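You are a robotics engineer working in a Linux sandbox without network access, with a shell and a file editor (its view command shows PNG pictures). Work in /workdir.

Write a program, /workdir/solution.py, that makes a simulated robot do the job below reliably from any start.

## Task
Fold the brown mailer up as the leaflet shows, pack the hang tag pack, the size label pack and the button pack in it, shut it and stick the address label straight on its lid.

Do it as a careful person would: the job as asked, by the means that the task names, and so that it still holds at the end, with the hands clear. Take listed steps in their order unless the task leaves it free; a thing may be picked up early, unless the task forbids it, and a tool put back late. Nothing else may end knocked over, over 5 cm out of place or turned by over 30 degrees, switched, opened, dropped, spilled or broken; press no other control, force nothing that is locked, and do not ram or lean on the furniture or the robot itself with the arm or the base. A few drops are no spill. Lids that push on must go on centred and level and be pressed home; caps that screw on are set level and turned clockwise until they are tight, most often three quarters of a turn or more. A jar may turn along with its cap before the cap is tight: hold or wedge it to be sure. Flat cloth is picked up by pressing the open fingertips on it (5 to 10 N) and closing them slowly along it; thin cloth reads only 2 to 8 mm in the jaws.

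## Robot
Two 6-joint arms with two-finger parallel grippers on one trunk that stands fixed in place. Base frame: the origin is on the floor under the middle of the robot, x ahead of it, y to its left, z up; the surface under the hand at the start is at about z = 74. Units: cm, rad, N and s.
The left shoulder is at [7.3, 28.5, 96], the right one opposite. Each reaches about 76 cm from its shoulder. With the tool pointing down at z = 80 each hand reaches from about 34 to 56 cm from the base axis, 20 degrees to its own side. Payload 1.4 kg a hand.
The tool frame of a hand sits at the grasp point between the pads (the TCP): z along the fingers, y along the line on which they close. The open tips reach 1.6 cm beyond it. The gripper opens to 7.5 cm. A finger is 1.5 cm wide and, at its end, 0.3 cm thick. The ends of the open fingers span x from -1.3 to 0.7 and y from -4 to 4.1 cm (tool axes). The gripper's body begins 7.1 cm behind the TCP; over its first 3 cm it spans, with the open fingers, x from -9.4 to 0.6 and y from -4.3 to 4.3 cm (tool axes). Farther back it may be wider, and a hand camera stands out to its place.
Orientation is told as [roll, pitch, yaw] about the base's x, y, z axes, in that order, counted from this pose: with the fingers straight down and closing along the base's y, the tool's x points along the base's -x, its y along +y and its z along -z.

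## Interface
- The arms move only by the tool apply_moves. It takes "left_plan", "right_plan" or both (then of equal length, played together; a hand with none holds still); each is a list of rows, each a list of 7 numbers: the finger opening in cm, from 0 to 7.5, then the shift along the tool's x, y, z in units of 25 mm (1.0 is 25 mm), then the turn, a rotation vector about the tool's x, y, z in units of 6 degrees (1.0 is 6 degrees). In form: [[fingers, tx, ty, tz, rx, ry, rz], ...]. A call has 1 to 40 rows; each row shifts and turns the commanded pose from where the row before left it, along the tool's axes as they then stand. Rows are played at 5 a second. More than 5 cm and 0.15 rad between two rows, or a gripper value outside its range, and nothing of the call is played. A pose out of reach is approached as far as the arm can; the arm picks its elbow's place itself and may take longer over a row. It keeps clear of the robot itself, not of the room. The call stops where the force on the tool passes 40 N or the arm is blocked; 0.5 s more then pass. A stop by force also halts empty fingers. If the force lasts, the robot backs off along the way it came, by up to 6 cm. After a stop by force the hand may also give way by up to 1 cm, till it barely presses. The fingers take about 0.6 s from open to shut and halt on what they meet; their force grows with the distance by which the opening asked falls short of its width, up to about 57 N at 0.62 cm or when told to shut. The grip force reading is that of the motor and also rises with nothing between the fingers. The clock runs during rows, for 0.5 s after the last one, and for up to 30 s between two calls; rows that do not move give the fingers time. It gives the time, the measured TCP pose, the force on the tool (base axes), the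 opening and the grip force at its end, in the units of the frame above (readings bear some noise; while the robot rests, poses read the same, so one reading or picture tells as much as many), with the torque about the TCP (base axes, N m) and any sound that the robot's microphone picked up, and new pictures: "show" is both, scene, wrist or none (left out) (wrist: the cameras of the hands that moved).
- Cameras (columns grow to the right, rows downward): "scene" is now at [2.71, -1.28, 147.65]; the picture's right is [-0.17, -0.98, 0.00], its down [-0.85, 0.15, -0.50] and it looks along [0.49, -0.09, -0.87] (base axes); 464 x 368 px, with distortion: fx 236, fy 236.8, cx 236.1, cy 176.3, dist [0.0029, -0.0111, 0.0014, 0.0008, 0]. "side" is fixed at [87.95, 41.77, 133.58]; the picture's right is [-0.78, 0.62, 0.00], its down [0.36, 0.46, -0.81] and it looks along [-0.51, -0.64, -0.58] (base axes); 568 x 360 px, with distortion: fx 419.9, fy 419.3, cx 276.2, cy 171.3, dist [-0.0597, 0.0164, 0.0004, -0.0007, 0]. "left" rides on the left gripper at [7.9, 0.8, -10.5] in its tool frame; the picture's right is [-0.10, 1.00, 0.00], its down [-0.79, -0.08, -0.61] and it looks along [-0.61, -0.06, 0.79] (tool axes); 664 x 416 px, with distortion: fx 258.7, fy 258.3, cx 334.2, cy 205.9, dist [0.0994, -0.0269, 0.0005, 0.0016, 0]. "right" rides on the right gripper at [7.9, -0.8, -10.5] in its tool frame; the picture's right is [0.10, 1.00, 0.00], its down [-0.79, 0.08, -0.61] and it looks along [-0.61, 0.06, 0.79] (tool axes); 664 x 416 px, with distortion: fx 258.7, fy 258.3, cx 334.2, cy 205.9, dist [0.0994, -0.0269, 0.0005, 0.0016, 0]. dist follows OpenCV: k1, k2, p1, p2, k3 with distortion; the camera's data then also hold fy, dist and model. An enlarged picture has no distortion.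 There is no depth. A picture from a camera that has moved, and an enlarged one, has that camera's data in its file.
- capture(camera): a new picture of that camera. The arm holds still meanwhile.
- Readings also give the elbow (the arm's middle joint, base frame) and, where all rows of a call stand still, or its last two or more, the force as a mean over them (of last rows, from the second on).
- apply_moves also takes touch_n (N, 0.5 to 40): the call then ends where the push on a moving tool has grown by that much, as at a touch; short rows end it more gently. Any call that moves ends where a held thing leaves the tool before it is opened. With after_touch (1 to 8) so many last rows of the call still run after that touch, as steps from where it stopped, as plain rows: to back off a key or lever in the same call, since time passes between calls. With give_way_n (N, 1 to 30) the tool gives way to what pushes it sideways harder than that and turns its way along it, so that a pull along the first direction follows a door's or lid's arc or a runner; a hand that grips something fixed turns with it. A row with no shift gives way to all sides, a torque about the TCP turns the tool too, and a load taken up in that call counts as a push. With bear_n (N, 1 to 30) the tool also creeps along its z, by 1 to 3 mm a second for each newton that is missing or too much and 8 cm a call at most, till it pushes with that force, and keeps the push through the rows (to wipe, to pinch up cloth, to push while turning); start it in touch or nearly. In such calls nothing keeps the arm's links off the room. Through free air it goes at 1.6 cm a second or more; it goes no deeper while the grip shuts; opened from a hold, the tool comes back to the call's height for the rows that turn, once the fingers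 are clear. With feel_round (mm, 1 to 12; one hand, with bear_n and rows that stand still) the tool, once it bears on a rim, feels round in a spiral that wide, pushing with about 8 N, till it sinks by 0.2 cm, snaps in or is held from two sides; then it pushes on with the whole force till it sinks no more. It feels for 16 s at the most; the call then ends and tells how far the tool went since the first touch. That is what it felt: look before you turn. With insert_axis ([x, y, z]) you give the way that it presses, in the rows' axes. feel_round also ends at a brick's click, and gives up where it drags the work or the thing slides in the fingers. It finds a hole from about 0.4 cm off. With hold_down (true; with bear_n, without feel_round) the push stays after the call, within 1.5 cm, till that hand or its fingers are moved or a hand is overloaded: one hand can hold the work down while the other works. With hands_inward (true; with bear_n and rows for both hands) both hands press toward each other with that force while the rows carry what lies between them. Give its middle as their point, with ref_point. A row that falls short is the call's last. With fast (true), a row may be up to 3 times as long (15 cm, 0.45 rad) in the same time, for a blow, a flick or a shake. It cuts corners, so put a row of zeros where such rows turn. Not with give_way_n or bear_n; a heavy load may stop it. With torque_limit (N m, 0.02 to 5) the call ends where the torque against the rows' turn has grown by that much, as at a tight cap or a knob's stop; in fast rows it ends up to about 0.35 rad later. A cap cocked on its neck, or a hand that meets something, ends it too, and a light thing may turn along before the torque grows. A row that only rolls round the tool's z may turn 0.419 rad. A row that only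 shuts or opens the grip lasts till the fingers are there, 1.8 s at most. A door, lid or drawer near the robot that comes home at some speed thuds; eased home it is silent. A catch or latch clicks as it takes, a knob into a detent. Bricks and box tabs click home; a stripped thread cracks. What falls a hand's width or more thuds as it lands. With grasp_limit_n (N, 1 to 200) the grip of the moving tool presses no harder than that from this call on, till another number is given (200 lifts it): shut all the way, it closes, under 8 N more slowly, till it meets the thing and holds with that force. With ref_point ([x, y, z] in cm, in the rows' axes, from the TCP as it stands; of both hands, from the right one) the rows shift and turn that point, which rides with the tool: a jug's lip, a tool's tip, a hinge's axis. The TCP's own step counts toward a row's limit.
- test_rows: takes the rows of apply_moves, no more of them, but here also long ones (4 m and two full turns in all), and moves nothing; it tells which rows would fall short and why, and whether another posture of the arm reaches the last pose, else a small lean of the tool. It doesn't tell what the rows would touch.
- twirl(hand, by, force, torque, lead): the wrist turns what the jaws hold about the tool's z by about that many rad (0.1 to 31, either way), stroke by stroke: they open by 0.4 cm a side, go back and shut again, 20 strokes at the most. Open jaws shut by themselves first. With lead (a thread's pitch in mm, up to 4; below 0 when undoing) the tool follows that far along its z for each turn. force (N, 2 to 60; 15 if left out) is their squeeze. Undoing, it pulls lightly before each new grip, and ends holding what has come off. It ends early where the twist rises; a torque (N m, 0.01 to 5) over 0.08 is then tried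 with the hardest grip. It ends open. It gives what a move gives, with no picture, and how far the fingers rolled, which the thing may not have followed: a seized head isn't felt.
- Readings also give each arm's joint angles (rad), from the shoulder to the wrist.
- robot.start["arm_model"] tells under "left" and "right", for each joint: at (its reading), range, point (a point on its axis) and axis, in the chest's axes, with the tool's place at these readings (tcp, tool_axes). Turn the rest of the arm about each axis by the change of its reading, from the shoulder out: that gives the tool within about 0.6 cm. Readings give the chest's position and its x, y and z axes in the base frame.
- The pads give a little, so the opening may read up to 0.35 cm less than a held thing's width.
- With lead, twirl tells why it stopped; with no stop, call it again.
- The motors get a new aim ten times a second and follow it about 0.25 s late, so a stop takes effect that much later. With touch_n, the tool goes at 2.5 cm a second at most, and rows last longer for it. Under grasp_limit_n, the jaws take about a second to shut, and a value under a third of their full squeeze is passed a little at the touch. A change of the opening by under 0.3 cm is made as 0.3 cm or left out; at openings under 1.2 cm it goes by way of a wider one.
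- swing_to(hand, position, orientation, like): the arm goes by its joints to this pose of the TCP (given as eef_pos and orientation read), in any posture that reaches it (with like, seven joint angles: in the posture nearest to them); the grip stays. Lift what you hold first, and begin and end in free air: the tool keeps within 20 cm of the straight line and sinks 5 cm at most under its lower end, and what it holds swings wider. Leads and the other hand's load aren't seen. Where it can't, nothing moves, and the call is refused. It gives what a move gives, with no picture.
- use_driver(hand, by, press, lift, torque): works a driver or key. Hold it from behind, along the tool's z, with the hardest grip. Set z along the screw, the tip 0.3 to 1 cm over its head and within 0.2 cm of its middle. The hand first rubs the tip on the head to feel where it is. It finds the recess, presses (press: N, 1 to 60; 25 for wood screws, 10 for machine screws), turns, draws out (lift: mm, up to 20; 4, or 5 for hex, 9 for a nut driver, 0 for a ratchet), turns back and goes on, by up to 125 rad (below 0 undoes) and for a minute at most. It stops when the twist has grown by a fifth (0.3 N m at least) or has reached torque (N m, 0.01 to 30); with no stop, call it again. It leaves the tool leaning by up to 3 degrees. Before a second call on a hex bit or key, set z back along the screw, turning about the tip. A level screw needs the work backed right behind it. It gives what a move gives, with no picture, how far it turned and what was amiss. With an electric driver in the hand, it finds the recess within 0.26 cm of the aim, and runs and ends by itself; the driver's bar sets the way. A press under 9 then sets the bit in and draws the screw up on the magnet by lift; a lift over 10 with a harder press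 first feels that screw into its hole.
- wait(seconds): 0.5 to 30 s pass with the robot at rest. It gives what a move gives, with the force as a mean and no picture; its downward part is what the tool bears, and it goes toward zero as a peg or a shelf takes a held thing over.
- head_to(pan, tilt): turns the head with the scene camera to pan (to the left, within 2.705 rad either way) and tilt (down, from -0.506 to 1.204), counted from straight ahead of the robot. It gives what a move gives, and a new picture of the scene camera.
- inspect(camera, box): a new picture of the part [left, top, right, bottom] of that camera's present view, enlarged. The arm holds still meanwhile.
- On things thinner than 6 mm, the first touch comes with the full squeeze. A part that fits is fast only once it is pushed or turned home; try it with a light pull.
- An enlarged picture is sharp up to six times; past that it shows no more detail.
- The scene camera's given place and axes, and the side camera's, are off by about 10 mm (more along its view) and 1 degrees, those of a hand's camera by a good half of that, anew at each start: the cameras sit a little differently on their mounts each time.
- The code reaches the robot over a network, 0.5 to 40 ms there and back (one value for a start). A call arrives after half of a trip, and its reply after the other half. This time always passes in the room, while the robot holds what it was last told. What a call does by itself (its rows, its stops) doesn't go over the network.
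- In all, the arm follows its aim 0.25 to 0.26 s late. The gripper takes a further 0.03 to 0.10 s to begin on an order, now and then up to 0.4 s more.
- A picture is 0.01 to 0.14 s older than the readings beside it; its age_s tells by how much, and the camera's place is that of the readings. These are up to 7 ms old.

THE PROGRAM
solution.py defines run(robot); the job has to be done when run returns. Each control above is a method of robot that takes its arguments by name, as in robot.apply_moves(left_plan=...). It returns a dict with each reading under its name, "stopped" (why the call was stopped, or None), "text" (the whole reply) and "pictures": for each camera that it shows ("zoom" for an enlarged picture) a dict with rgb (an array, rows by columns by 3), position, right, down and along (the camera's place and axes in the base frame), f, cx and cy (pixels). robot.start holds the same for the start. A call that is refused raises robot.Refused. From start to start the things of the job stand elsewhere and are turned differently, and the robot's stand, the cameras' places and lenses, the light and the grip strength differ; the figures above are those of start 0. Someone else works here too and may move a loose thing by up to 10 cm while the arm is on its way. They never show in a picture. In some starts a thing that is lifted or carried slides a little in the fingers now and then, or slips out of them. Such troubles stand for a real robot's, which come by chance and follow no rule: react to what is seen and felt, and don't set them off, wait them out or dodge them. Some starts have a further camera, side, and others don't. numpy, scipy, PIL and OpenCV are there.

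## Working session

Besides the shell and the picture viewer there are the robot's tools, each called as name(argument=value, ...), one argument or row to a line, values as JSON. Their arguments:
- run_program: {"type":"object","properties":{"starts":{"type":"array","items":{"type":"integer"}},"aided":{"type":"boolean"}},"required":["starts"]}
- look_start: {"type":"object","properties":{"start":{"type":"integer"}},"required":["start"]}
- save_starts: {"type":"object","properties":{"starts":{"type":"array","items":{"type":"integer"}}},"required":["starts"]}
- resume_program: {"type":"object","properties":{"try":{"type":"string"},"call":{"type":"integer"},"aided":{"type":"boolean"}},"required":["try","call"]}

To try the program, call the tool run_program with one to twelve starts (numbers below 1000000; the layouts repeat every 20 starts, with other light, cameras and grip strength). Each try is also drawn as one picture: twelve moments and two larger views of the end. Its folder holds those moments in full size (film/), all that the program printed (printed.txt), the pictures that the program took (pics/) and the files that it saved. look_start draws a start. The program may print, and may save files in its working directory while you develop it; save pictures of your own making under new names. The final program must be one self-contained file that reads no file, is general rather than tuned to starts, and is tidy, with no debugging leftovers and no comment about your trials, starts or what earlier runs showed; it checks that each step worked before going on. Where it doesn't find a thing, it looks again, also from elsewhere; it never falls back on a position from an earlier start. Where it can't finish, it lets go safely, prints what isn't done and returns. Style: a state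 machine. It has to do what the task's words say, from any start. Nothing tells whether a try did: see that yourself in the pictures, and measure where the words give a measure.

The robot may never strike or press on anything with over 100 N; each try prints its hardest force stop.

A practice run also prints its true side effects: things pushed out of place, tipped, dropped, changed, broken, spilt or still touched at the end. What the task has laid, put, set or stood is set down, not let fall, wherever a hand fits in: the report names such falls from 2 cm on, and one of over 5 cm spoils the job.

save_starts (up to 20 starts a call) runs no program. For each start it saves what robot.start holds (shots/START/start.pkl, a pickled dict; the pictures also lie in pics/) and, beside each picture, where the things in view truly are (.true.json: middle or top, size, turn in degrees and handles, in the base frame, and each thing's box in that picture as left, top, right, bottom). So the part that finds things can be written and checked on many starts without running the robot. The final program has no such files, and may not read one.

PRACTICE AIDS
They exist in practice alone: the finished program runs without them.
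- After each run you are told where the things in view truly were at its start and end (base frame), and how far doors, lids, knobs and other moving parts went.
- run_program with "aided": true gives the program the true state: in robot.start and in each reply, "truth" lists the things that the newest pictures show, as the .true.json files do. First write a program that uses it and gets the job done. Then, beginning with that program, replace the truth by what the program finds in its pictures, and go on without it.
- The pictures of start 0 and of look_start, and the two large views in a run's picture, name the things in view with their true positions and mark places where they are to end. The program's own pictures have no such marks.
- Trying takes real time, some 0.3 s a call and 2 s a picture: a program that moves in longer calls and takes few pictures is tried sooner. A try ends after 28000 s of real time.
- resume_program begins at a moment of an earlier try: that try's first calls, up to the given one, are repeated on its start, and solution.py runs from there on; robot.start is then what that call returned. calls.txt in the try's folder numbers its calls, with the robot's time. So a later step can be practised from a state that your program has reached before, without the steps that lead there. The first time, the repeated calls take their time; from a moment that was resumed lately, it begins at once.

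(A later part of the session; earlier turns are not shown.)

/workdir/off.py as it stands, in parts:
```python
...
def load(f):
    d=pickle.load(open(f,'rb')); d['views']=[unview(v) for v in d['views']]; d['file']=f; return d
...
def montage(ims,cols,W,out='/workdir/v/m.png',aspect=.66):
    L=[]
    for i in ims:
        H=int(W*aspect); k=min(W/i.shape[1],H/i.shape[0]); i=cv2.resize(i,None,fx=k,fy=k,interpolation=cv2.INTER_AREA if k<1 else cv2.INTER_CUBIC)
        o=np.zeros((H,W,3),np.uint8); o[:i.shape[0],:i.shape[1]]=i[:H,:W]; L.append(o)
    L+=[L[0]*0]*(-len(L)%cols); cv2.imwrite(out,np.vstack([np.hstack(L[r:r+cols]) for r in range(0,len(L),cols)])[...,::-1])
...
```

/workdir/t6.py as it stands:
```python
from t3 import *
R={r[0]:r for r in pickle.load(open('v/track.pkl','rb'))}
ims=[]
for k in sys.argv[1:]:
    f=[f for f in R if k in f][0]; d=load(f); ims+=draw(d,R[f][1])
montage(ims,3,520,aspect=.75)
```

View /workdir/v/m.png

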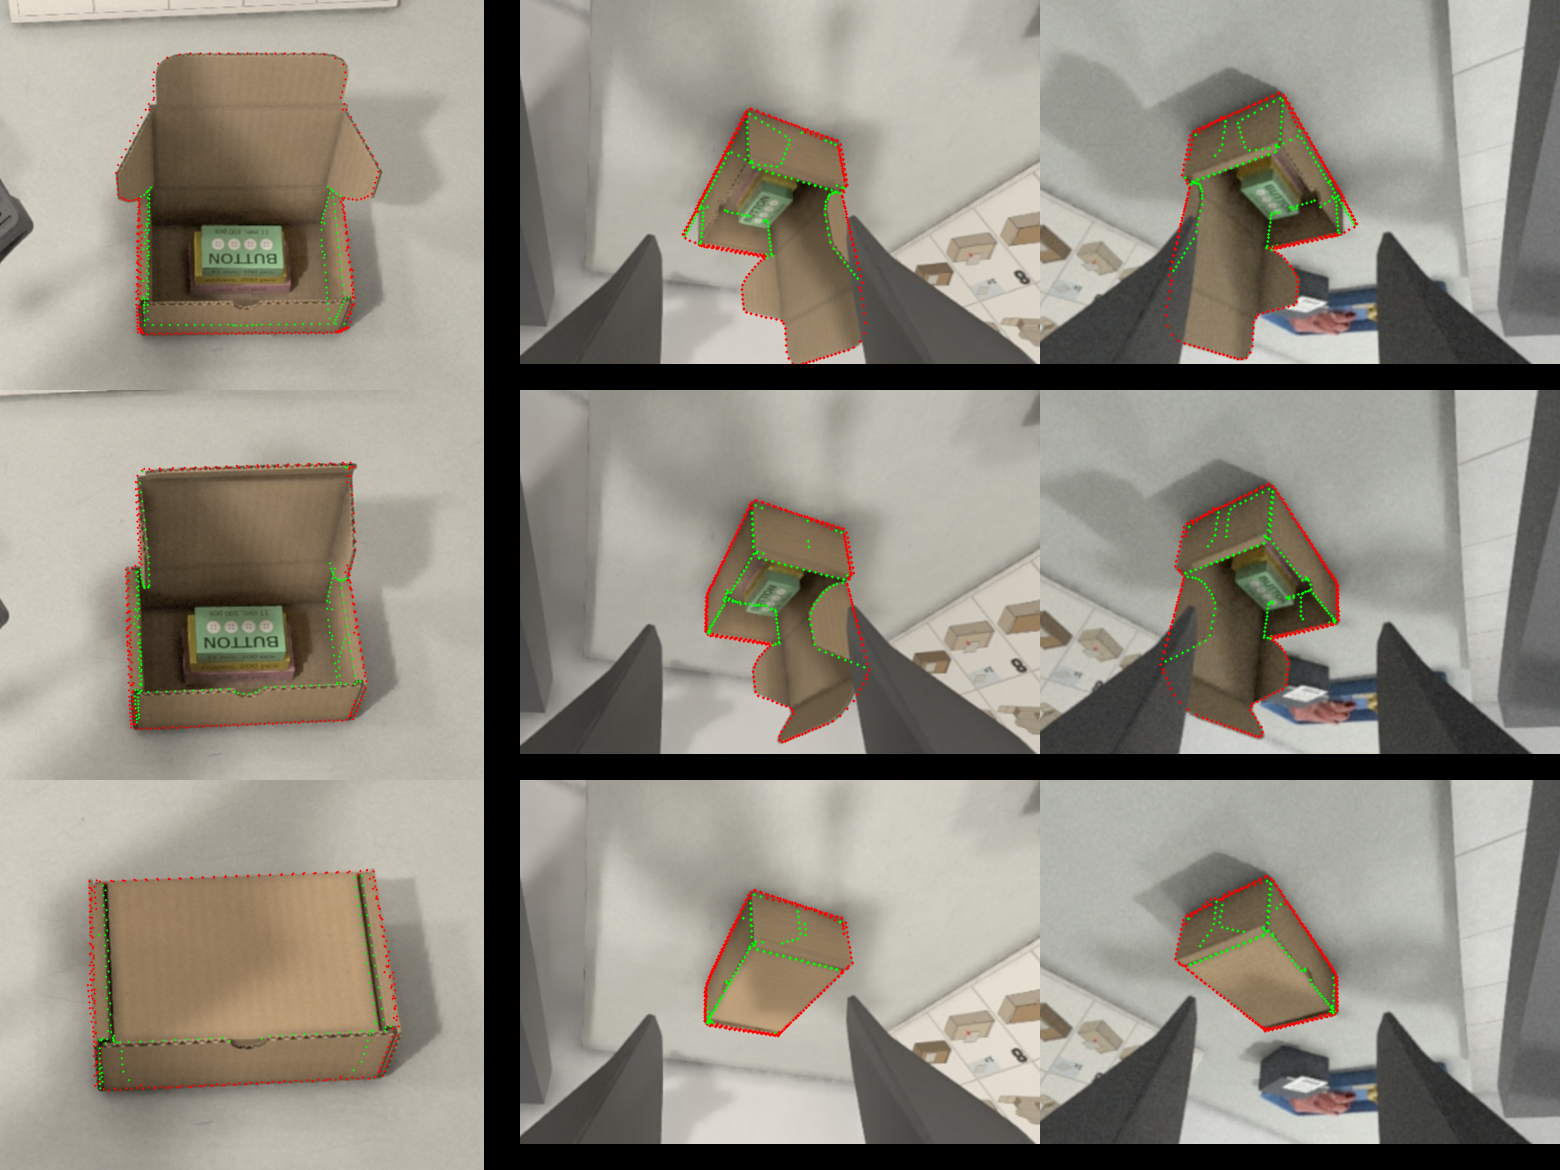

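```bash
cd /workdir; cat p4_fold.py
```

```text
# ---------------------------------------------------------------- folding

def moment(stiffness, angle, rest=-np.inf):
    """What a crease holds against being bent to an angle (N cm): it is a spring until it yields."""
    return stiffness * np.clip(angle - rest, 0, 0.4 * angle + 9.6)


def sprung_back(angle):
    """Where a crease comes to rest after it was bent to an angle."""
    return 0.6 * (angle - 16)


def landing(stop):
    """The stops that bring a hand down slowly, since a bump counts as a high force."""
    hovering = [stop._replace(p=stop.p + up * UP, push=FREE) for up in (1.2, 0.8, 0.5, 0.25, 0)]
    return hovering + [stop._replace(push=share * stop.push) for share in (0.15, 0.35, 1)]


class Folder(Bench):
    """The hands' work on the mailer. Each step leaves in self.folds what it expects the creases to be."""

    # ---- holding and letting go

    def press_on(self, h, spot, R, force):
        self.travel(h, self.at((*spot, 5), R, 0, CORNER))
        self.move(h, landing(self.at((*spot, CARD), R, 0, CORNER, -force * UP)))

    def lift_off(self, h, up=8):
        p, R = self.hands.goal(h)
        self.move(h, [Stop(p, R), Stop(p + up * UP, R)])

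    def pinch_wall(self, h, force=10):
        """Takes a finished side wall between the fingers and presses it on the table."""
        def astride(z, g, n=0):
            return self.at((1 - 0.7 * (z - 3), 8.5 * SIDE[h], z), ahead(35) @ down(180), g, TIP, -n * UP)

        self.travel(h, astride(10, 3.5))
        self.move(h, astride(3, 3.5))
        self.hands.rest(h, 0)
        self.move(h, astride(3, 0, force))

    def let_go(self, h, back=9):
        hands = self.hands
        p, R = hands.pose(h)
        self.move(h, Stop(p, R))
        hands.rest(h, min(7.5, max(3.0, hands.width(h) + 1)), options=dict(grasp_limit_n=200))
        while back > 1 and not hands.reaches(h, Stop(p - back * R[:, 2], R)):
            back -= 1
        self.move(h, Stop(p - back * R[:, 2], R))

    def press_ridge(self, h):
        """Holds the box down with the fingertips astride the outer corner of a side wall."""
        s, R = SIDE[h], tool(h, 8, 55, 180)
        upper = vec(0, np.sign(R[2, 1]) * 0.65, 1.6)
        stops = [self.at((-1, s * (8.25 + out), WALL_TOP + up), R, 1.3, upper, n * vec(0, -0.12 * s, -1))
                 for up, out, n in ((4, 4, 0), (0.5, 2, 0), (0.4, -0.2, 0), (0, -0.2, 3), (0, 0, 16))]
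        self.travel(h, stops[0])
        self.move(h, stops[1:])

    # ---- flaps that lie on the table

    def stroke(self, h, flap, choices, out, length, angle, most_lean):
        """One fingertip stands on the card behind a crease. The other closes on the flap's edge and takes it up as the hand leans back.

        choices are pairs of a point on the crease and a tool attitude, the squarest first, which a flat flap needs.
        Gives the angle at which the flap is to come to rest.
        """
        hands, out, obstacles = self.hands, vec(*out, 0), self.obstacles(but=flap)
        axis, press = np.cross(out, UP), -13 * UP
        reach, height = length * vec(*cos_sin(angle))

        def heel(g):
            return vec(0.6, -np.sign(R[:, 1] @ out) * g / 2, 1.6)

        def stand(lean, g, push=FREE, up=0.0, asked=None):
            return self.at(foot + up * UP, rot(axis * np.radians(lean)) @ R, asked or g, heel(g), push)

        def footing():
            return vec(*self.where(h, heel(hands.width(h)))[:2], CARD)

        def by_leaning(base, asked):
            stops = []
            for lean in np.r_[1, np.linspace(0, most_lean, most_lean // 8 + 2)[1:]]:
                c, s = cos_sin(lean)
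                stops.append(stand(lean, base * c + np.sqrt(max(1, length ** 2 - (base * s + height) ** 2)), press - 2 * out, asked=asked))
            return stops, lean, angle + lean

        def by_closing(base):
            top = min(most_lean, 45, np.degrees(np.arcsin(min(1, (length - 1.5) / max(base, 0.1)))))
            peak, stops = min(168, 90 + top + np.degrees(np.arcsin(min(1, base * cos_sin(top)[0] / length)))), []
            for a in np.linspace(angle, peak, int(abs(peak - angle) / 8) + 2):
                lean = np.interp(a, [angle, 130, 150, 170], [0, top, top, top - 15 * (base > length - 0.3)])
                c, s = cos_sin(a - lean)
                span = base * cos_sin(lean)[0] + length * c if c > 0 else base * cos_sin(a)[1] / s
                stops.append(stand(lean, np.clip(span + 0.25, 1.25, 7.5), press - 3 * out * (a > 90)))
            return stops, lean, peak

        leans, behind = range(most_lean, 24, -5), min(7.1 - reach, length + 0.3)
        plans = list(product(choices, leans[:-1])) if angle < 5 else [(choice, lean) for lean in leans for choice in choices]
        for needed, (choice, most_lean) in product((0.2, -1), plans):
            crease, R = vec(*choice[0], CARD), choice[1]
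            foot = crease - behind * out
            stops, lean, _ = by_leaning(behind, 7.5) if angle < 31 else by_closing(behind)
            if self.room_at(h, [stand(lean, 7.5, press), stand(-4, 7.5, press - 3 * out)] + stops[::-2], obstacles) > needed:
                break
        else:
            raise Trouble(f"there is no room to raise the {flap} flap")
        self.travel(h, stand(-4, 7.5, up=height + 3))
        self.move(h, landing(stand(-4, 7.5, press - 3 * out)) + [stand(-3, 7.5, press - 3 * out)] * 2)
        foot = footing()
        behind = (crease - foot) @ out
        asked = behind + reach - 1.8
        if angle < 31:
            self.move(h, [stand(a, 7.1, press - 3 * out, asked=asked) for a in np.linspace(-3, -1.5, 6)], options=dict(grasp_limit_n=7))
            foot = footing()
            if angle > 12 and hands.width(h) < asked + 0.6:
                angle = max(31, np.degrees(np.arccos(np.clip((hands.width(h) - behind) / length, 0, 1))))
        stops, lean, peak = by_leaning(hands.width(h) - reach, asked) if angle < 31 else by_closing(behind)
        self.move(h, stops + stops[-1:] * 2, turn=8.2, options=dict(grasp_limit_n=7 if angle < 31 else 16))
        foot = footing()
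        self.move(h, [stand(lean, g, press) for g in np.linspace(hands.width(h), 7.5, 4)[[1, 2, 3, 3]]], options=dict(grasp_limit_n=200))
        foot = footing()
        self.move(h, [stand(lean, 7.5), stand(lean, 7.5, up=1.5), stand(lean / 2, 7.5, up=length + 2.5)], turn=8.2)
        return max(angle, sprung_back(peak))

    def crease_inner_wall(self, h):
        s, top = SIDE[h], self.folds[h + " top"]
        choices = [((-1, 15.45 * s), ahead(forward) @ down(180)) for forward in (8, 2, 15)]
        self.folds[h + " inner"] = self.stroke(h, h + " inner", choices, (0, s), 6.3, top + self.folds[h + " inner"], 55) - top

    def fold_back_ear(self, side):
        name, s = side + " back ear", SIDE[side]
        choices = [((8.3, 8.5 * s), ahead(forward) @ down(180)) for forward in (5, 10, 15, 22)]
        self.folds[name] = self.stroke("right", name, choices, (0, s), 5.15, self.folds[name], 50 if self.folds[name] < 31 else 40)

    def raise_front(self):
        choices = [((-5.67, v), leftward(skew) @ down(270)) for skew in (4, 12, 25) for v in (-3.5, 3.5)]
        self.folds["front"] = self.stroke("right", "front", choices, (-1, 0), 6.18, self.folds["front"], 50)

    # ---- flaps that stand

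    def set_front(self):
        """Pushes the front wall over with the back of a shut finger until its ears give, so that it stays upright."""
        def pushing(angle, load, off=(0, 0, 0)):
            Q, t = self.frame("front", {"front": angle})
            outward, normal = -Q[:, 0], Q[:, 2]
            R = ahead(np.interp(angle, [75, 115], [20, 38])) @ leftward(10) @ down(270)
            s = np.sign(R[:, 1] @ (normal - outward))
            flank = R @ vec(0, -s * 0.19, 0.98)
            flank = unit(flank * (1, 0, 1))
            tip = Q @ vec(-11.85, -4, 0) + t + 1.2 * (flank if flank @ normal < 0 else -outward)
            return self.at(tip + off, R, 0, vec(0, s * 0.22, 1.6), load * moment(0.374, angle) / (5 if angle > 70 else 6.18) * normal)

        start = self.folds["front"]
        self.press_on("left", (3, 6), tool("left", 20, 30, 130), 15)
        self.travel("right", pushing(start, 0, (-2, 0, 4)))
        self.move("right", [pushing(start, 0, (back, 0, 0)) for back in (-1.5, -0.7, 0)]
                  + [pushing(a, 1) for a in (72, 80, 90, 100, 110, 118, 124, 128, 131, 133) if a > start])
        for loads in ((1.2, 1.4, 1.7, 2), (2.3, 2.6, 2.9, 3.2, 3.2, 3.2)):
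            self.move("right", [pushing(133 + 3.5 * load, load) for load in loads])
        self.move("right", [pushing(*x) for x in ((138, 2), (133, 1), (120, 0.7), (100, 0.4), (80, 0), (70, 0), (70, 0, (0, 0, 5)))])
        self.folds.update({"front": 84, "left front ear": -8, "right front ear": -8})
        self.lift_off("left")

    def fold_front_ear(self, h):
        """Pinches the ear from above and turns it right round."""
        hands, s, name = self.hands, SIDE[h], h + " front ear"

        def pinching(angle, g=None, up=0.0):
            Q, t = self.frame(name, {name: angle})
            z, x = Q[:, 0], -s * Q[:, 1]
            return self.at(Q @ vec(-9.07 - up, 12.2 * s, CARD / 2) + t, np.c_[x, np.cross(z, x), z], g, CORNER)

        self.press_on(OTHER[h], (1, -13 * s), tool(OTHER[h], 10, 25, 180), 15)
        start = first = self.folds[name]
        while first < start + 45 and not hands.reaches(h, pinching(first), 0.04):
            first += 2
        R = pinching(first).R
        above, astride = (Stop(stop.p + (stop.R - R) @ CORNER, R, 4) for stop in (pinching(start, up=6), pinching(start)))
        self.travel(h, above)
        self.move(h, [astride, pinching(first, 3), pinching(first + 3, 0)])
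        hands.rest(h, 0)
        self.move(h, [pinching(a) for a in [*np.arange(first + 10, 166, 12), 166, 166, *np.linspace(166, 88, 7)]])
        hands.rest(h, 2.5, rows=1)
        self.move(h, pinching(88, 2.5, 7))
        self.folds[name] = 86
        self.lift_off(OTHER[h])

    def crease_outer_wall(self, h):
        """Pinches the raised inner wall and takes the outer wall up by it."""
        hands, s = self.hands, SIDE[h]
        start, top, rest = self.folds[h + " outer"], self.folds[h + " top"], self.folds[h + " inner"]
        steep = max(top + rest, 55 - start)

        def pinching(outer, inner, g=None, up=0.0, load=0):
            folds = {h + " outer": outer, h + " inner": inner - top}
            (Q, t), R = self.frame(h + " inner", folds), leftward(-s * (90 - outer - inner)) @ ahead(15) @ down(180)
            push = load * moment(0.255, outer, start) / 6.5 * self.frame(h + " outer", folds)[0][:, 2]
            return self.at(Q @ vec(0, 19.4 * s, CARD / 2) + t - up * R[:, 2], R, g, CORNER, push)

        self.press_on(OTHER[h], (0, -3 * s), tool(OTHER[h], 10, 32, 180), 15)
        stop, R = pinching(start, top + rest), pinching(start, steep).R
        astride = Stop(stop.p + (stop.R - R) @ CORNER, R, 4)
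        self.travel(h, Stop(astride.p - 5 * R[:, 2], R, 4))
        self.move(h, [astride, pinching(start, steep, 3), pinching(start, steep, 0)])
        hands.rest(h, 0)
        self.move(h, [pinching(a, np.interp(a, [40, 90], [steep, 25]), load=1) for a in [*np.arange(start + 10, 90, 10), 90, 90]])
        self.move(h, [pinching(*x) for x in ((75, 28), (60, 32), (46, 36))])
        hands.rest(h, 3, rows=1)
        self.move(h, pinching(46, 36, 3, 7))
        self.folds[h + " outer"] = 42
        self.lift_off(OTHER[h])

    def hold_back_up(self):
        """Cranks the back wall up by its ears, hand over hand; the left hand then keeps it up and the box down.

        While both hands have an ear they take the mailer farther out, where the side walls can be pressed.
        """
        hands = self.hands

        def take_ear(h):
            name = h + " back ear"
            riding = self.frame(name, {name: 90})[0].T @ ahead(3) @ down(180)

            def pinching(angle, g=None, back=0.0, press=0.0, ear=self.folds[name]):
                Q, t = self.frame(name, {"back": angle, name: ear})
                return self.at(Q @ (vec(8.45, 11.15 * SIDE[h], CARD / 2) - back * riding[:, 2]) + t, Q @ riding, g, TIP, -press * UP)

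            self.travel(h, pinching(self.folds["back"], 4, 7))
            self.move(h, pinching(self.folds["back"], 4))
            hands.rest(h, 0, rows=1)
            return pinching

        right = None
        if self.folds["back"] < 36:
            right = take_ear("right")
            self.move("right", [right(a, press=1.5) for a in np.linspace(self.folds["back"], 46, 7)])
            self.folds["back"] = 46
        left = take_ear("left")
        if right:
            self.centre, self.yaw = vec(*self.work_place()[:2] - (1, 0), TABLE), 0.0
            hands.move(step=1, turn=3, left=[left(46, press=1)] * 2, right=[right(46, press=1)] * 2)
            self.move("right", right(46, 0))
            hands.rest("right", 3, rows=1)
            self.move("right", right(46, 3, 8))
            self.travel("right", PARKED["right"])
        held = left(86, press=8, ear=90)
        tip, edge = yawed(self.yaw) @ leftward(2.5) @ yawed(-self.yaw), self.world((0, 8.83, 0.1))
        self.move("left", [left(a, press=2) for a in np.linspace(self.folds["back"], 86, 7)]
                  + [held, held._replace(p=edge + tip @ (held.p - edge), R=tip @ held.R)])
        self.folds["back"] = 86

    def roll_wall(self, h):
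        """One fingertip rolls the inner wall over the ears while the other backs the outer wall; then the palm presses the tabs home."""
        hands, s, forward = self.hands, SIDE[h], ahead(46) @ down(180)
        outer0, top0, inner0 = (self.folds[f"{h} {name}"] for name in ("outer", "top", "inner"))

        def rolling(outer, top, inner, radius, gap=0.2, off=0.0, load=1):
            outer, top, inner = max(outer, outer0), max(top, top0), max(inner, inner0)
            folds = {h + " outer": outer, h + " top": top, h + " inner": inner}
            (Q, t), (P, c) = self.frame(h + " inner", folds), self.frame(h + " outer", folds)
            lead = Q @ vec(2.7, s * (15.81 + radius), 0) + t
            across = lead - (P @ vec(2.7, s * 13.13, -gap) + c)
            lean = np.clip(np.degrees(np.arctan2(across[2], -s * across[1])), 0, np.interp(outer, [45, 85], [38, 56]))
            g = np.clip(np.hypot(across[1], max(across[2], 0)), 1.3, 5)
            on_inner = moment(0.24, inner, inner0 - 3) / radius
            on_outer = max(0, 0.255 * (outer - outer0) - on_inner * (radius + 7 * cos_sin(top + inner)[0])) / 4.3 * (outer > 85)
            push = load * (on_inner * Q[:, 2] + on_outer * P[:, 2])
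            push[0] = 0.2 * abs(push[1])
            return self.at(lead - off * Q[:, 2], leftward(-s * lean) @ forward, g, vec(0.3, -s * g / 2, 1.6), push)

        def astride(z, g, force=0, v=8.5, u=2.7):
            return self.at((u, s * v, z), forward, g, TIP, -force * UP)._replace(part=PALM)

        clear = rolling(0, 0, 0, 2.4, off=2.8, load=0)
        self.travel(h, clear._replace(p=clear.p + yawed(self.yaw) @ vec(-3, 3 * s, 7)))
        self.move(h, [clear._replace(p=clear.p + yawed(self.yaw) @ vec(-2, 2.5 * s, 1)), clear, rolling(0, 0, 0, 2.4, load=0)])
        self.move(h, [rolling(*x) for x in ((55, 3, inner0 + 3, 2.4), (70, 6, inner0 + 10, 2.5), (85, 8, 60, 2.6), (88, 10, 74, 2.7), (89, 12, 88, 2.8))])
        self.move(h, [rolling(*x, gap=0.1) for x in ((89, 12, 105, 2.9), (89, 12, 122, 3), (89, 20, 132, 3.2))])
        self.move(h, [astride(z, g, n, 9.1 - g / 2) for z, g, n in ((3.6, 2, 0), (3.1, 1.6, 0), (2.7, 1.3, 0), (2.2, 1.3, 8))])
        self.move(h, [astride(1.9, 1.3, 12)] * 2)
        self.folds.update({h + " outer": 90, h + " top": 85, h + " inner": 95})
        self.seat_tabs(h)
        p, R = hands.pose(h)
        self.move(h, [Stop(p, R, 1.3, -3 * UP, PALM), astride(2.7, 1.3)], options=dict(grasp_limit_n=200))
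        self.move(h, [astride(2.7, 3)] * 2 + [astride(10, 3, u=-4.3)])

    def seat_tabs(self, h):
        """With the palm on the wall's top, the fingers bring the tabs over their slots and let them be pressed in, until they click."""
        hands = self.hands

        def press(force, g, limit):
            self.move(h, [Stop(*hands.pose(h), g, -force * UP, PALM)] * 3, options=dict(grasp_limit_n=limit))

        hands.clicks = 0
        press(24, 1.3, 200)
        for force in (27, 29, 32, 32):
            if hands.clicks >= 2:
                break
            for step in ((10, 1.3, 200), (10, 0, 25), (force, 0, 25), (force, 1.3, 200)):
                press(*step)
        press(27, 1.3, 200)

    # ---- the lid

    def crease_wings(self):
        """Both hands pinch the lid's wings and turn them in, one after the other."""
        c, s = cos_sin(48)

        def pinching(h, angle, g=None, back=0.0, turn=0.0):
            z, x = vec(-c, -SIDE[h] * s, 0), vec(-s, SIDE[h] * c, 0)
            Q, t = self.frame(h + " wing", {h + " wing": angle})
            R = Q @ leftward(SIDE[h] * turn) @ np.c_[x, np.cross(z, x), z]
            return self.at(Q @ (vec(19.37, SIDE[h] * 11.56, CARD / 2) - back * z) + t, R, g)

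        def both(angles, *how):
            self.hands.move(**{h: [pinching(h, a, *how) for a in angles[h]] for h in SIDE})

        start, rest = {h: self.folds[h + " wing"] for h in SIDE}, sprung_back(120)
        for h in SIDE:
            self.travel(h, pinching(h, start[h], 4, 5, 12))
        both({h: [start[h]] for h in SIDE}, 4)
        both({h: [start[h]] * 4 for h in SIDE}, 0)
        both({"left": np.linspace(start["left"], 90, 11).clip(None, 30), "right": np.linspace(start["right"], 132, 11).clip(None, 120)})
        both({"left": [30] * 6, "right": np.linspace(120, 50, 6)})
        both({"left": np.linspace(36, 132, 9).clip(None, 120), "right": [50] * 9})
        both({"left": np.linspace(120, rest, 5), "right": np.linspace(50, rest, 5)})
        both({h: [rest] * 2 for h in SIDE}, 2.5)
        both({h: [rest] for h in SIDE}, 2.5, 6)
        self.folds.update({h + " wing": rest for h in SIDE})

    def flatten_wings(self):
        """With one finger behind the lid, each hand wipes its wing round and pinches it flat, so that it stays square."""
        Q, t = self.frame("lid", {"back": 88})

        def wiping(h, angle, slack, load=1.0, out=0.0, up=0.0, radius=4.2):
            rest = self.folds[h + " wing"]
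            c, s = cos_sin(rest if angle is None else angle)
            depth = radius * s - CARD / 2 * c + CARD / 2
            g = np.clip(depth + slack, 0, 7.5)
            point = Q @ vec(18.97 + up, SIDE[h] * (7.66 + radius * c + CARD / 2 * s + out), depth - max(g, 0.6) / 2) + t
            push = load * moment(0.22, angle or 0, rest) / radius * s
            return self.at(point, tool(h, 5 + 2 * up, 55, 90), g, vec(-0.55, 0, 1.6), vec(0, -SIDE[h] * push, 0))

        def both(steps, **how):
            self.hands.move(**{h: [wiping(h, *step) for step in steps] for h in SIDE}, **how)

        for h in SIDE:
            self.travel(h, wiping(h, None, 2.5, 0, 5, 4))
        both([(None, 2.5, 0, 2.5), (None, 2.5, 0)])
        both([step for step in ((75, 2.3), (90, 2), (105, 1.8), (118, 1.5), (130, 1.1), (140, 0.7)) if step[0] > self.folds["left wing"]])
        both([(150, 0.3, 0.7), (160, 0, 0.3), (170, -2, 0)], options=dict(grasp_limit_n=15))
        both([(172, -2, 0)] * 6)
        both([(164, 0.3, 0), (152, 0.6, 0.3), (138, 0.9, 0.3), (125, 1.2, 0, 0, 0, 5), (115, 1.2, 0, 1, 0, 6.6)], options=dict(grasp_limit_n=200))
        both([(90, 1.2, 0, 3, 0, 6.2), (90, 1.2, 0, 6, 3, 6.2)])
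        self.folds.update({h + " wing": 90 for h in SIDE})

    def crease_tuck(self):
        """Pinches the tuck flap from above and bends it forward."""
        hands, lid0, tuck0 = self.hands, self.folds["lid"], self.folds["tuck"]

        def pinching(lid, tuck, lean, g=0.0, off=-CARD / 2, up=0.0):
            Q, t = self.frame("tuck", {"lid": lid, "tuck": max(tuck, tuck0)})
            R = ahead(lean) @ down(270)
            return self.at(Q @ vec(26.85 + up, 0, -off) + t, R, g, vec(0, np.sign(R[0, 1]) * g / 2, 1.6))

        top = 85
        while top > 60 and not hands.reaches("right", pinching(-15, top, top - 15), 0.06):
            top -= 3
        self.press_ridge("left")
        self.travel("right", pinching(lid0, 0, 35, 4, 2, 4))
        self.move("right", [pinching(lid0, *x) for x in ((0, 30, 4, 1.8), (8, 28, 2.5, 0.6), (16, 26, 1.2, 0.2), (25, 25))])
        hands.rest("right", 0)
        bends = (-5, 36), (-9, 47), (-13, 58), (-15, top), (-15, top), (-9, 55), (-3, 45), (0, 36)
        self.move("right", [pinching(lid, tuck, lid + tuck) for lid, tuck in bends])
        self.move("right", [pinching(0, 36, 36, 4, 1.85, up) for up in (0, 0, 3)])
        self.folds["tuck"] = 33
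        self.lift_off("left")

    def shut_lid(self):
        """The front fingertip curls the tuck flap in and draws the lid down; the rear one lands on the lid and presses it home."""
        g, radius, v = 5.4, 3.7, 1.5
        lid0, tuck0 = self.folds["lid"], self.folds["tuck"]
        rear = vec(0, np.sign(down(270)[0, 1]) * g / 2, 1.6)

        def touches(lid, tuck, clear=0.0, off=0.0, up=0.0):
            """Where the front fingertip is on the flap, and how far from its crease the rear one is on the lid."""
            folds = {"back": 90, "lid": lid, "tuck": tuck}
            (Q, t), (L, e) = self.frame("tuck", folds), self.frame("lid", folds)
            front = Q @ vec(22.95 + radius + up, v, -off) + t
            along, _, depth = L.T @ (front - e)
            along -= np.sqrt(max(0, g * g - (depth + clear) ** 2))
            return front, L @ vec(along, v, -clear) + e, along - 11.97, Q, L

        def curling(lid, tuck, clear=0.0, lean=None, load=1, off=0.0, up=0.0):
            front, back, lever, Q, L = touches(lid, tuck, clear, off, up)
            (c, s), on_tuck = cos_sin(tuck), moment(0.33, tuck, tuck0) / radius
            lacking = moment(0.65, lid, lid0) - on_tuck * (radius + 11 * c)
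            push = on_tuck * Q[:, 2] + (lacking / max(11 * s, 5) * Q[:, 0] if clear else lacking / lever * L[:, 2])
            lean = np.degrees(np.arctan2(*(back - front)[[2, 0]])) if lean is None else lean
            return self.at(front, ahead(lean) @ down(270), g, rear * (1, -1, 1), load * push)

        def pressing(lid, load=1.0, lean=-4, off=0.0):
            lever, (L, e) = touches(69, 111)[2], self.frame("lid", {"back": 90, "lid": lid})
            return self.at(L @ vec(11.97 + lever, v, -off) + e, ahead(lean) @ down(270), g, rear, load * moment(0.65, lid, lid0) / lever * L[:, 2])

        self.press_ridge("left")
        self.travel("right", curling(lid0, tuck0, 1, 30, 0, 2, 2.5))
        self.move("right", [curling(lid0, tuck0, 1, 28, 0, 1.5), curling(lid0, tuck0, 1, 24, 0, 0.2)])
        self.move("right", [curling(max(lid, lid0), max(tuck, tuck0 + more), 1, lean) for lid, tuck, more, lean in ((14, 45, 8, 20), (28, 55, 14, 16), (36, 65, 18, 14))])
        self.move("right", [curling(*x) for x in ((40, 80, 1.2), (42, 92, 1), (43, 102, 0.7), (45, 107), (45, 108), (45, 108))])
        self.move("right", [curling(*x) for x in ((52, 114), (58, 114), (58, 114), (64, 113), (69, 111), (69, 111))])
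        self.move("right", [pressing(*x) for x in ((71, 1, 20), (73, 1, 8), (75,), (82, 1.5), (82, 1.5), (89, 1.8), (89, 1.8), (92, 2.7), (92, 2.7), (92, 2.7))])
        self.move("right", [pressing(90, 0), pressing(88, 0, off=3), pressing(88, 0, off=8)])
        self.folds.update({"lid": 91, "tuck": 88})
        self.lift_off("left")
```

```bash
cd /workdir && cat p5_job.py
```

```text
# ---------------------------------------------------------------- moving things

# Places on the blank for the left and the right fingertip to slide it by.
DRAG_SPOTS = [((0, 13), (0, -13)), ((16, 0), (-9, 0)), ((-9, 0), (16, 0)), ((0, -13), (0, 13))]
LABEL_PLACE = vec(0, -2.1, LID_TOP)      # as the leaflet shows it from above
LABEL_HANGS = 35                         # how steeply the label hangs from the fingers


def pack_stop(centre, camera, lean, g, up=0.0):
    """The right hand across a pack, leaning about the line on which its fingers close."""
    c, s = cos_sin(lean)
    R = yawed(camera - 180) @ ahead(lean) @ down(180)
    return Stop(centre + yawed(camera) @ vec(lean / 25, 0, 0.7 * c + 0.65 * abs(s) - 0.5 + up) - 0.9 * R[:, 2], R, g)


class Packer(Folder):
    """Slides the mailer about, and handles the packs and the label."""

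    # ---- the mailer

    def way_to_place(self):
        """The blank's poses on its way to the work place, clear of what stays where it is."""
        start, goal = vec(*self.centre[:2], wrap(self.yaw)), self.work_place()
        fixed = np.vstack([self.feeder_points(), self.leaflet, np.linspace((10, self.wall, 0), (80, self.wall, 0), 70)])

        def through(*poses):
            return np.vstack([start] + [np.linspace(a, b, int(np.abs((b - a) / (1.5, 1.5, 4)).max()) + 2)[1:] for a, b in zip((start,) + poses, poses)])

        turning_places = [goal[:2] + (dx, dy) for dx in (0, 3, 6) for dy in (-4, 0, 4)]
        ways = [through(goal)] + [through(vec(*p, start[2]), vec(*p, 0), goal) for p in turning_places]
        return min(ways, key=lambda way: sum(0.1 + max(0, 1.4 - blank_gap(pose, fixed)) ** 2 for pose in way))

    def slide_blank(self, way):
        """Slides the blank along the first part of its way under two pressed fingertips."""
        hands, obstacles = self.hands, self.obstacles()
        way = way[np.abs(way[:, 2] - way[0, 2]) < 36]
        spots = max(DRAG_SPOTS, key=lambda pair: (yawed(way[[0, -1], 2].mean())[:2, :2] @ np.subtract(*pair))[1])
        plans = {}
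        for h, spot in zip(SIDE, spots):
            options = []
            for lean in (0, 15, -12, 30):
                for shift in (0, 3.5, -3.5):
                    point = vec(*spot, CARD) + shift * (vec(1, 0, 0) if spot[0] == 0 else vec(0, 1, 0))
                    R = ahead(lean) @ down(180)
                    stops = [Stop(vec(x, y, TABLE) + yawed(yaw) @ point - R @ CORNER, R, 0, FREE, CORNER) for x, y, yaw in way]
                    options.append((min(1.5, self.room_at(h, stops[::3] + stops[-1:], obstacles)), stops))
            plans[h] = max(options, key=lambda option: option[0])[1]
        for h, (first, *_) in plans.items():
            self.travel(h, first._replace(p=first.p + 4 * UP))
        hands.move(**{h: landing(stops[0]._replace(push=-9 * UP)) for h, stops in plans.items()})
        offsets = {h: hands.pose(h)[0] - stops[0].p for h, stops in plans.items()}

        def sliding(h):
            stops = plans[h]
            headings = [unit(b.p - a.p + 1e-9) for a, b in zip(stops, stops[1:])]
            return [stop._replace(p=stop.p + offsets[h], push=6 * (0.8 * heading - UP)) for stop, heading in zip(stops, headings[:1] + headings)]

        hands.move(step=1, **{h: sliding(h) for h in SIDE})
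        ends = {h: sliding(h)[-1] for h in SIDE}
        hands.move(**{h: [end._replace(p=end.p + (end.p - hands.pose(h)[0]) * (1, 1, 0))] * 2 for h, end in ends.items()})
        hands.move(**{h: [Stop(hands.pose(h)[0] + up * UP, ends[h].R) for up in (0, 5)] for h in SIDE})
        self.centre, self.yaw = vec(*way[-1, :2], TABLE), way[-1, 2]

    def carry_box(self):
        """Takes the box by its finished side walls and slides it to the work place."""
        hands = self.hands
        for h in SIDE:
            self.pinch_wall(h, 0)
        holds = {h: (self.local(hands.goal(h)[0]), yawed(-self.yaw) @ hands.goal(h)[1]) for h in SIDE}
        *place, self.yaw = self.work_place()
        self.centre = vec(*place, TABLE)
        hands.move(step=1, turn=3, **{h: [self.at(p, R, 0, FREE)] * 2 for h, (p, R) in holds.items()})
        for h in SIDE:
            self.let_go(h)

    # ---- the packs

    def grasp(self, name, centre, yaw, leans=(0, 10, -12, 20, 30, -25, 40, 50), skews=(0, 18, -18)):
        """The camera side and the least lean with which the right hand can take a pack there."""
        obstacles = self.obstacles(but=name)
        for lean, skew, camera in product(leans, skews, (yaw, yaw + 180)):
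            g = PACKS[name].size[1] + (3 if skew else 2)
            if self.room_at("right", [pack_stop(centre, camera + skew, lean, g, up) for up in (0, 6)], obstacles, True) > 0.3:
                return camera + skew, lean

    @staticmethod
    def in_way(name, place, way, spare=0.0):
        """Whether a pack would be touched by the sliding blank, or be too near it at the end for the fingers."""
        points = block(*place, PACKS[name].size, 1.5)
        return blank_gap(way[-1], points) < 2.4 + spare or any(blank_gap(pose, points) < 1 + spare for pose in way)

    def free_spot(self, name, lean, way):
        """A place beside the blank's way where a pack can be put down with this lean and taken again upright."""
        size, others, (_, _, z) = PACKS[name].size, cKDTree(self.pack_points(but=name)), self.packs[name][0]
        spots = [(vec(x, y, z), yaw) for x in np.arange(max(25, self.table_front + 5.5), 57, 1.0)
                 for y in np.arange(max(-40, self.wall + 6), -18, 1.0) for yaw in (180, 225, 135, 270)]
        corners = vec((28, -34), (54, -34), (54, -22))
        for place in sorted(spots, key=lambda spot: np.linalg.norm(spot[0][:2] - corners, axis=1).min() + 3 * (spot[1] != 180)):
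            room = block(*place, size + (0, 3, 0), 1.5)
            if room[:, 1].min() < self.wall + 1 or others.query(room)[0].min() < 1 or self.in_way(name, place, way, 0.8):
                continue
            if (put := self.grasp(name, *place, [lean], [0])) and self.grasp(name, *place, (0, 10)):
                return place[0], put[0]

    def take_pack(self, name, camera, lean):
        """Looks again from above the pack, and lifts it if it is still there."""
        hands, (centre, yaw) = self.hands, self.packs[name]
        g = PACKS[name].size[1] + (3 if abs(wrap(camera - yaw, 180)) > 5 else 2)
        self.travel("right", pack_stop(centre, camera, lean, g, 6))
        seen = fit_pack(self.hand_view("right"), name, centre, yaw)
        if seen is None or np.linalg.norm(seen[0] - centre) > 2:
            raise Trouble(f"the {name} is not where it was")
        centre, camera = seen[0], camera + wrap(seen[1] - yaw, 180)
        self.move("right", [pack_stop(centre, camera, lean, g, up) for up in (2.5, 0)])
        hands.rest("right", 0, rows=3, options=dict(grasp_limit_n=15))
        self.move("right", pack_stop(centre, camera, lean, 0, 4))
        del self.packs[name]
        self.check_held(name)

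    def check_held(self, name):
        if abs(self.hands.width("right") - PACKS[name].size[1]) > 0.7:
            raise Trouble(f"the {name} is not in the fingers")

    def put_pack(self, name, stop_at):
        """Sets the held pack down; stop_at gives the hand's stop at a height over its place."""
        hands = self.hands
        self.move("right", [stop_at(1.5), stop_at(0), stop_at(0)._replace(push=-3 * UP)])
        self.check_held(name)
        hands.rest("right", PACKS[name].size[1] + 0.8, options=dict(grasp_limit_n=200))
        self.move("right", [stop_at(0.3)._replace(g=None), stop_at(3)._replace(g=None)])

    def shift_pack(self, name, way):
        """Brings a pack towards where it is out of the way and easy to reach; false if there is no such place."""
        found = self.grasp(name, *self.packs[name])
        spot = found and self.free_spot(name, found[1], way)
        if not spot:
            return not self.grasp(name, *self.packs[name], (0, 10, -12, 20)) and self.draw_pack_in(name)
        if np.linalg.norm(spot[0] - self.packs[name][0]) < 1.2 and abs(wrap(spot[1] - found[0], 180)) < 10:
            return False
        self.take_pack(name, *found)
        self.travel("right", pack_stop(*spot, found[1], 0, 4), load=3.5)
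        self.put_pack(name, lambda up: pack_stop(*spot, found[1], 0, up))
        self.packs[name] = spot
        return True

    def draw_pack_in(self, name):
        """Hooks the fingertips behind a pack that cannot be grasped and draws it into the open; false if there is no room."""
        (centre, yaw), obstacles, options = self.packs[name], self.obstacles(but=name), []
        off = centre - vec(42, -26, 0)
        for turn, lean, camera in product((0, 30, -30, 70, -70), (45, 25, 60, 0), (180, 270, 90, 0)):
            axes = yawed(np.degrees(np.arctan2(off[1], off[0])) + turn)
            behind = ((block(centre, yaw, PACKS[name].size) - centre) @ axes[:, 0]).max() + 1.5 + lean / 50
            R, g = axes @ ahead(lean) @ down(camera), 0 if camera % 180 else 3
            stops = [Stop(vec(*centre[:2], TABLE + up) + (behind - back) * axes[:, 0] - R @ TIP, R, g)
                     for back, up in ((1, 6), (0, 2.5), (0, 1), (5, 1), (9.5, 1), (8.5, 1.3), (9.5, 6))]
            swept = np.vstack([block(centre - back * axes[:, 0], yaw, PACKS[name].size, 1.5) for back in (3, 7)])
            room = min(self.room_at("right", stops[::2], obstacles), obstacles.query(swept)[0].min(), swept[:, 1].min() - self.wall)
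            options.append((min(room, 1) - abs(turn) / 100 - 0.2 * (g == 0), stops))
        room, stops = max(options, key=lambda option: option[0])
        if room > -1:
            self.travel("right", stops[0])
            self.move("right", stops[1:], step=1.2)
        return room > -1

    def pack(self, name, camera, lean, level):
        """Lays a pack in the middle of the box, on top of those that are there."""
        def over(up, u=0.6, v=0.0, forward=9):
            stop = pack_stop(vec(u, v, CARD + (level + 0.5) * 1.7 + 0.2 + up), 270, lean, 0)
            return self.at(stop.p + 0.9 * stop.R[:, 2], ahead(forward) @ stop.R, 0, vec(0, 0, 0.9))

        high = 8.5 - 1.7 * level
        self.take_pack(name, camera, lean)
        self.travel("right", over(high, -1, -19, 15), load=3.5)
        self.check_held(name)
        self.move("right", over(high, -0.3, 0, 15))
        self.put_pack(name, over)
        self.move("right", [over(*x)._replace(g=None) for x in ((high, -0.5, 0, 15), (high + 1, -3, -6, 15))])

    # ---- the label

    def take_label(self):
        """Pinches the label's free end and peels it off the feeder."""
        def pinching(along, up, g, lean):
            centre, heading = self.label
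            R = yawed(heading) @ ahead(lean) @ down(90)
            return Stop(centre + yawed(heading) @ vec(along - 2.8, 0, up) - R @ TIP, R, g)

        lean = next((a for a in (60, 55, 50) if all(self.hands.reaches("left", pinching(-4, up, 0, a)) for up in (0, 6))), 45)
        self.travel("left", pinching(-3, 7, 2.6, lean - 15))
        seen = fit_label(self.hand_view("left"), *self.label)
        if seen is None or np.linalg.norm(seen[0] - self.label[0]) > 2:
            raise Trouble("the label is not where it was")
        self.label = seen
        self.move("left", [pinching(*x, 2.6, lean) for x in ((-4, 3), (-4, 0.6), (-2.5, 0.2), (0, 0.2), (0, 0.2))])
        self.move("left", [pinching(0, 0.4, 1.3, lean)] + [pinching(0, 0.7, 0, lean)] * 3)
        self.move("left", [pinching(*x, 0, lean) for x in ((0, 1.5), (0.3, 3), (0.3, 4.5), (-1, 7))], step=1)

    def stick_label(self):
        """Lays the held label on the lid, far end first; the right hand holds it down while the left one lets go."""
        hands, R = self.hands, ahead(60) @ down(90)
        hanging = ahead(-LABEL_HANGS)

        def laying(u, up, g=0.0):
            return self.at(LABEL_PLACE + (u, 0, up) + shift, turn @ R, g)

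        shift, turn = np.zeros(3), np.eye(3)
        self.travel("left", laying(-1.6, 6.5), load=6)
        axes = yawed(self.yaw) @ hanging
        expected = self.world(self.where("left")) + 2.8 * axes[:, 0]
        seen = fit_hanging_label(self.close_up(self.overview(), block(expected, 0, (12, 12, 6))), expected, axes)
        if seen is None:
            raise Trouble("the label is not in the fingers")
        along, across, twist = seen
        turn = hanging @ yawed(-twist) @ hanging.T
        shift = 2.8 * hanging[:, 0] - turn @ hanging @ vec(2.8 + along, across, 0)
        self.move("left", [laying(*x) for x in ((-1.6, 4.4), (-1.6, 4.4), (-1.65, 3.6), (-2.15, 2.6), (-2.5, 1.6), (-2.65, 0.8))], step=1)
        holding = [self.at(LABEL_PLACE + (1.5, v, up), tool("right", 5, 35, 90), 0, CORNER, -n * UP) for v, up, n in ((-3, 5, 0), (0, 1, 0), (0, 0, 0), (0, 0, 6))]
        self.travel("right", holding[0])
        self.move("right", holding[1:])
        self.move("left", [laying(-2.5, 1.1, 1.3)] * 3)
        self.move("left", [laying(*x, 1.3) for x in ((-3.5, 1.2), (-5, 1.4), (-5.8, 2), (-5.8, 6))], step=1)
        self.lift_off("right", 4)
        self.travel("left", LOOKOUT["left"])

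    def rub_label(self):
        """Presses the label down all along its length."""
        def touching(u, up, n=0):
            return self.at(LABEL_PLACE + (u, 0, up), ahead(10) @ down(180), 3.6, CORNER, -n * UP)

        self.travel("right", touching(3, 4))
        self.move("right", [touching(u, *x) for u in (3.2, 1.6, 0, -1.6, -3.2) for x in ((1,), (0,), (0, 8), (0, 8), (0,), (1,))])
        self.lift_off("right", 5)


# ---------------------------------------------------------------- the job

class State(Enum):
    SURVEY = "finding the things"
    CALIBRATE = "calibrating the hands"
    PLACE = "putting the blank in its place"
    INNER_WALLS = "creasing the inner walls"
    BACK_EARS = "folding the back ears"
    FRONT_WALL = "raising the front wall"
    FRONT_EARS = "folding the front ears"
    OUTER_WALLS = "creasing the outer walls"
    SIDE_WALLS = "locking the side walls"
    PACKS = "packing the packs"
    WINGS = "folding the lid's wings"
    LID = "shutting the lid"
    LABEL = "sticking the label on"
    DONE = "done"


class GiveUp(Exception):
    """A step has been tried too often."""


class Job(Packer):
    """The state machine. A state's method checks what was last seen, acts once if need be, and returns the next state."""
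    BOTH = ("right", "left")

    def __init__(self, robot):
        super().__init__(robot)
        self.state, self.tries, self.calibrated, self.packed = State.SURVEY, Counter(), set(), []

    def run(self):
        try:
            while self.state is not State.DONE:
                try:
                    self.state = getattr(self, "do_" + self.state.name.lower())()
                except (Trouble, self.robot.Refused) as trouble:
                    print(f"While {self.state.value}: {trouble}")
                    self.insist("recovering", 12)
                    self.recover()
        except GiveUp as reason:
            states = list(State)
            print(f"Gave up {reason}. Not done:", "; ".join(state.value for state in states[states.index(self.state):-1]))
        self.free_hands()

    def may_try(self, what, times):
        self.tries[what] += 1
        return self.tries[what] <= times

    def insist(self, what, times):
        if not self.may_try(what, times):
            raise GiveUp(what)

    def free_hands(self):
        for h in SIDE:
            try:
                if self.hands.pose(h)[0][2] < TABLE + 16 or self.hands.opening[h] < 7.5:
                    self.let_go(h, 6)
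                self.travel(h, LOOKOUT[h])
            except (Trouble, self.robot.Refused) as trouble:
                print(f"While freeing the {h} hand: {trouble}")

    def recover(self):
        self.free_hands()
        if len(self.calibrated) == 2:
            self.look(*PANELS)
            self.find_packs([name for name in PACKS if name not in self.packed])

    def locked(self, h):
        return self.folds[h + " outer"] > 80 and self.folds[h + " top"] + self.folds[h + " inner"] > 160

    def moved_to_place(self, slack):
        """Takes one step towards having the blank at the work place with no pack in the way, if that is needed."""
        way = self.way_to_place()
        if blocking := [name for name, place in self.packs.items() if self.in_way(name, place, way)]:
            self.insist("moving packs out of the way", 12)
            if not any(self.shift_pack(name, way) for name in sorted(self.packs, key=lambda name: name not in blocking)):
                raise Trouble(f"there is no free place for the {blocking[0]}")
            self.find_packs(PACKS)
        elif self.off_place() > slack and self.may_try(f"sliding the blank while {self.state.value}", 10):
            self.slide_blank(way)
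            self.look()
        else:
            return False
        return True

    # ---- the states

    def do_survey(self):
        self.insist("looking for the things", 3)
        self.centre = vec(35, 0, TABLE)
        self.park()
        if self.find_blank(with_head=True) < 0.6:
            raise Trouble("the flat mailer is not clearly seen")
        self.find_bounds()
        return State.CALIBRATE

    def do_calibrate(self):
        for h in self.BOTH:
            if h not in self.calibrated:
                self.insist("calibrating the hands", 6)
                centre, yaw, share = self.centre, self.yaw, self.calibrate_hand(h)
                self.find_blank()
                if share > 0.7 and np.linalg.norm(self.centre - centre) < 0.3 and abs(wrap(self.yaw - yaw)) < 1:
                    self.calibrated.add(h)
                return State.CALIBRATE
        self.find_label()
        self.find_packs(PACKS)
        return State.PLACE

    def do_place(self):
        return State.PLACE if self.moved_to_place(1) else State.INNER_WALLS

    def do_inner_walls(self):
        if self.moved_to_place(2.5):
            return State.INNER_WALLS
        for h in self.BOTH:
            if self.folds[h + " top"] + self.folds[h + " inner"] < 29:
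                self.insist(f"creasing the {h} inner wall", 7)
                self.crease_inner_wall(h)
                self.look(h + " inner")
                return State.INNER_WALLS
        return State.BACK_EARS

    def do_back_ears(self):
        if self.moved_to_place(2.5):
            return State.BACK_EARS
        for side in self.BOTH:
            name = side + " back ear"
            if self.folds[name] < 82 and self.may_try(name, 8):
                self.fold_back_ear(side)
                self.look(name)
                return State.BACK_EARS
        return State.FRONT_WALL

    def do_front_wall(self):
        if self.moved_to_place(2.5):
            return State.FRONT_WALL
        if self.folds["front"] < 58:
            self.insist("raising the front wall", 9)
            self.raise_front()
        elif self.folds["front"] < 76 and self.may_try("setting the front wall", 3):
            self.set_front()
        else:
            return State.FRONT_EARS
        self.look("front")
        return State.FRONT_WALL

    def do_front_ears(self):
        for h in self.BOTH:
            name = h + " front ear"
            if self.folds[name] < 78:
                self.insist("folding the " + name, 4)
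                self.fold_front_ear(h)
                self.look(name)
                return State.FRONT_EARS
        return State.FRONT_EARS if self.moved_to_place(2) else State.OUTER_WALLS

    def do_outer_walls(self):
        for h in self.BOTH:
            if self.folds[h + " outer"] < 30:
                self.insist(f"creasing the {h} outer wall", 4)
                self.crease_outer_wall(h)
                self.look(h + " outer", h + " inner")
                return State.OUTER_WALLS
        return State.SIDE_WALLS

    def do_side_walls(self):
        for h in self.BOTH:
            if not self.locked(h):
                self.insist(f"locking the {h} wall", 4)
                if self.locked(OTHER[h]):
                    self.pinch_wall(OTHER[h])
                else:
                    self.hold_back_up()
                self.roll_wall(h)
                self.let_go(OTHER[h])
                self.look(h + " outer", h + " top", h + " inner", "back")
                return State.SIDE_WALLS
        return State.PACKS

    def do_packs(self):
        if self.off_place() > 2.5 and self.may_try("moving the box", 3):
            self.carry_box()
            self.look()
            return State.PACKS
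        waiting = [name for name in PACKS if name not in self.packed]
        if not waiting:
            return State.WINGS
        name = waiting[0]
        self.insist("packing the " + name, 6)
        self.find_packs(waiting)
        if name in self.packs:
            if found := self.grasp(name, *self.packs[name], (0, 10, -12, 20)):
                self.pack(name, *found, len(self.packed))
                self.packed.append(name)
                self.look()
            else:
                self.shift_pack(name, self.way_to_place()[-1:])
        return State.PACKS

    def do_wings(self):
        least = min(self.folds[h + " wing"] for h in SIDE)
        if least < 45:
            self.insist("creasing the wings", 3)
            self.crease_wings()
        elif least < 84 and self.may_try("flattening the wings", 3):
            self.flatten_wings()
        else:
            return State.LID
        self.look("left wing", "right wing", "lid")
        return State.WINGS

    def do_lid(self):
        if self.folds["lid"] > 86:
            return State.LABEL
        if self.off_place() > 3.5 and self.may_try("moving the box", 5):
            self.carry_box()
        elif self.folds["tuck"] < 22:
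            self.insist("creasing the tuck flap", 3)
            self.crease_tuck()
        else:
            self.insist("shutting the lid", 4)
            self.shut_lid()
        self.look("lid", "tuck")
        return State.LID

    def do_label(self):
        self.insist("sticking the label on", 3)
        self.find_label()
        self.take_label()
        self.stick_label()
        self.rub_label()
        self.look()
        return State.DONE


def run(robot):
    Job(robot).run()
```

```bash
cd /workdir && cat > t7.py <<'E'
from off import *
F=sorted(glob.glob('runs/*/d*_label.pkl')); seen=set(); ims=[]
for f in F:
    k=f.split('/')[1].split('_')[1]
    if k in seen: continue
    seen.add(k); ims.append(load(f)['views'][0].rgb)
for f in sorted(glob.glob('runs/*/d*_hlabel.pkl')): ims.append(load(f)['views'][0].rgb)
for f in sorted(glob.glob('runs/*/d*_hang.pkl')): ims.append(load(f)['views'][0].rgb); print(f)
print(len(ims),seen); montage(ims,3,460,aspect=.72)
E
python3 t7.py
```

```text
runs/097_start9/d1414_hang.pkl
10 {'start2', 'start14', 'start0', 'start5', 'start9', 'start12', 'start11'}
```

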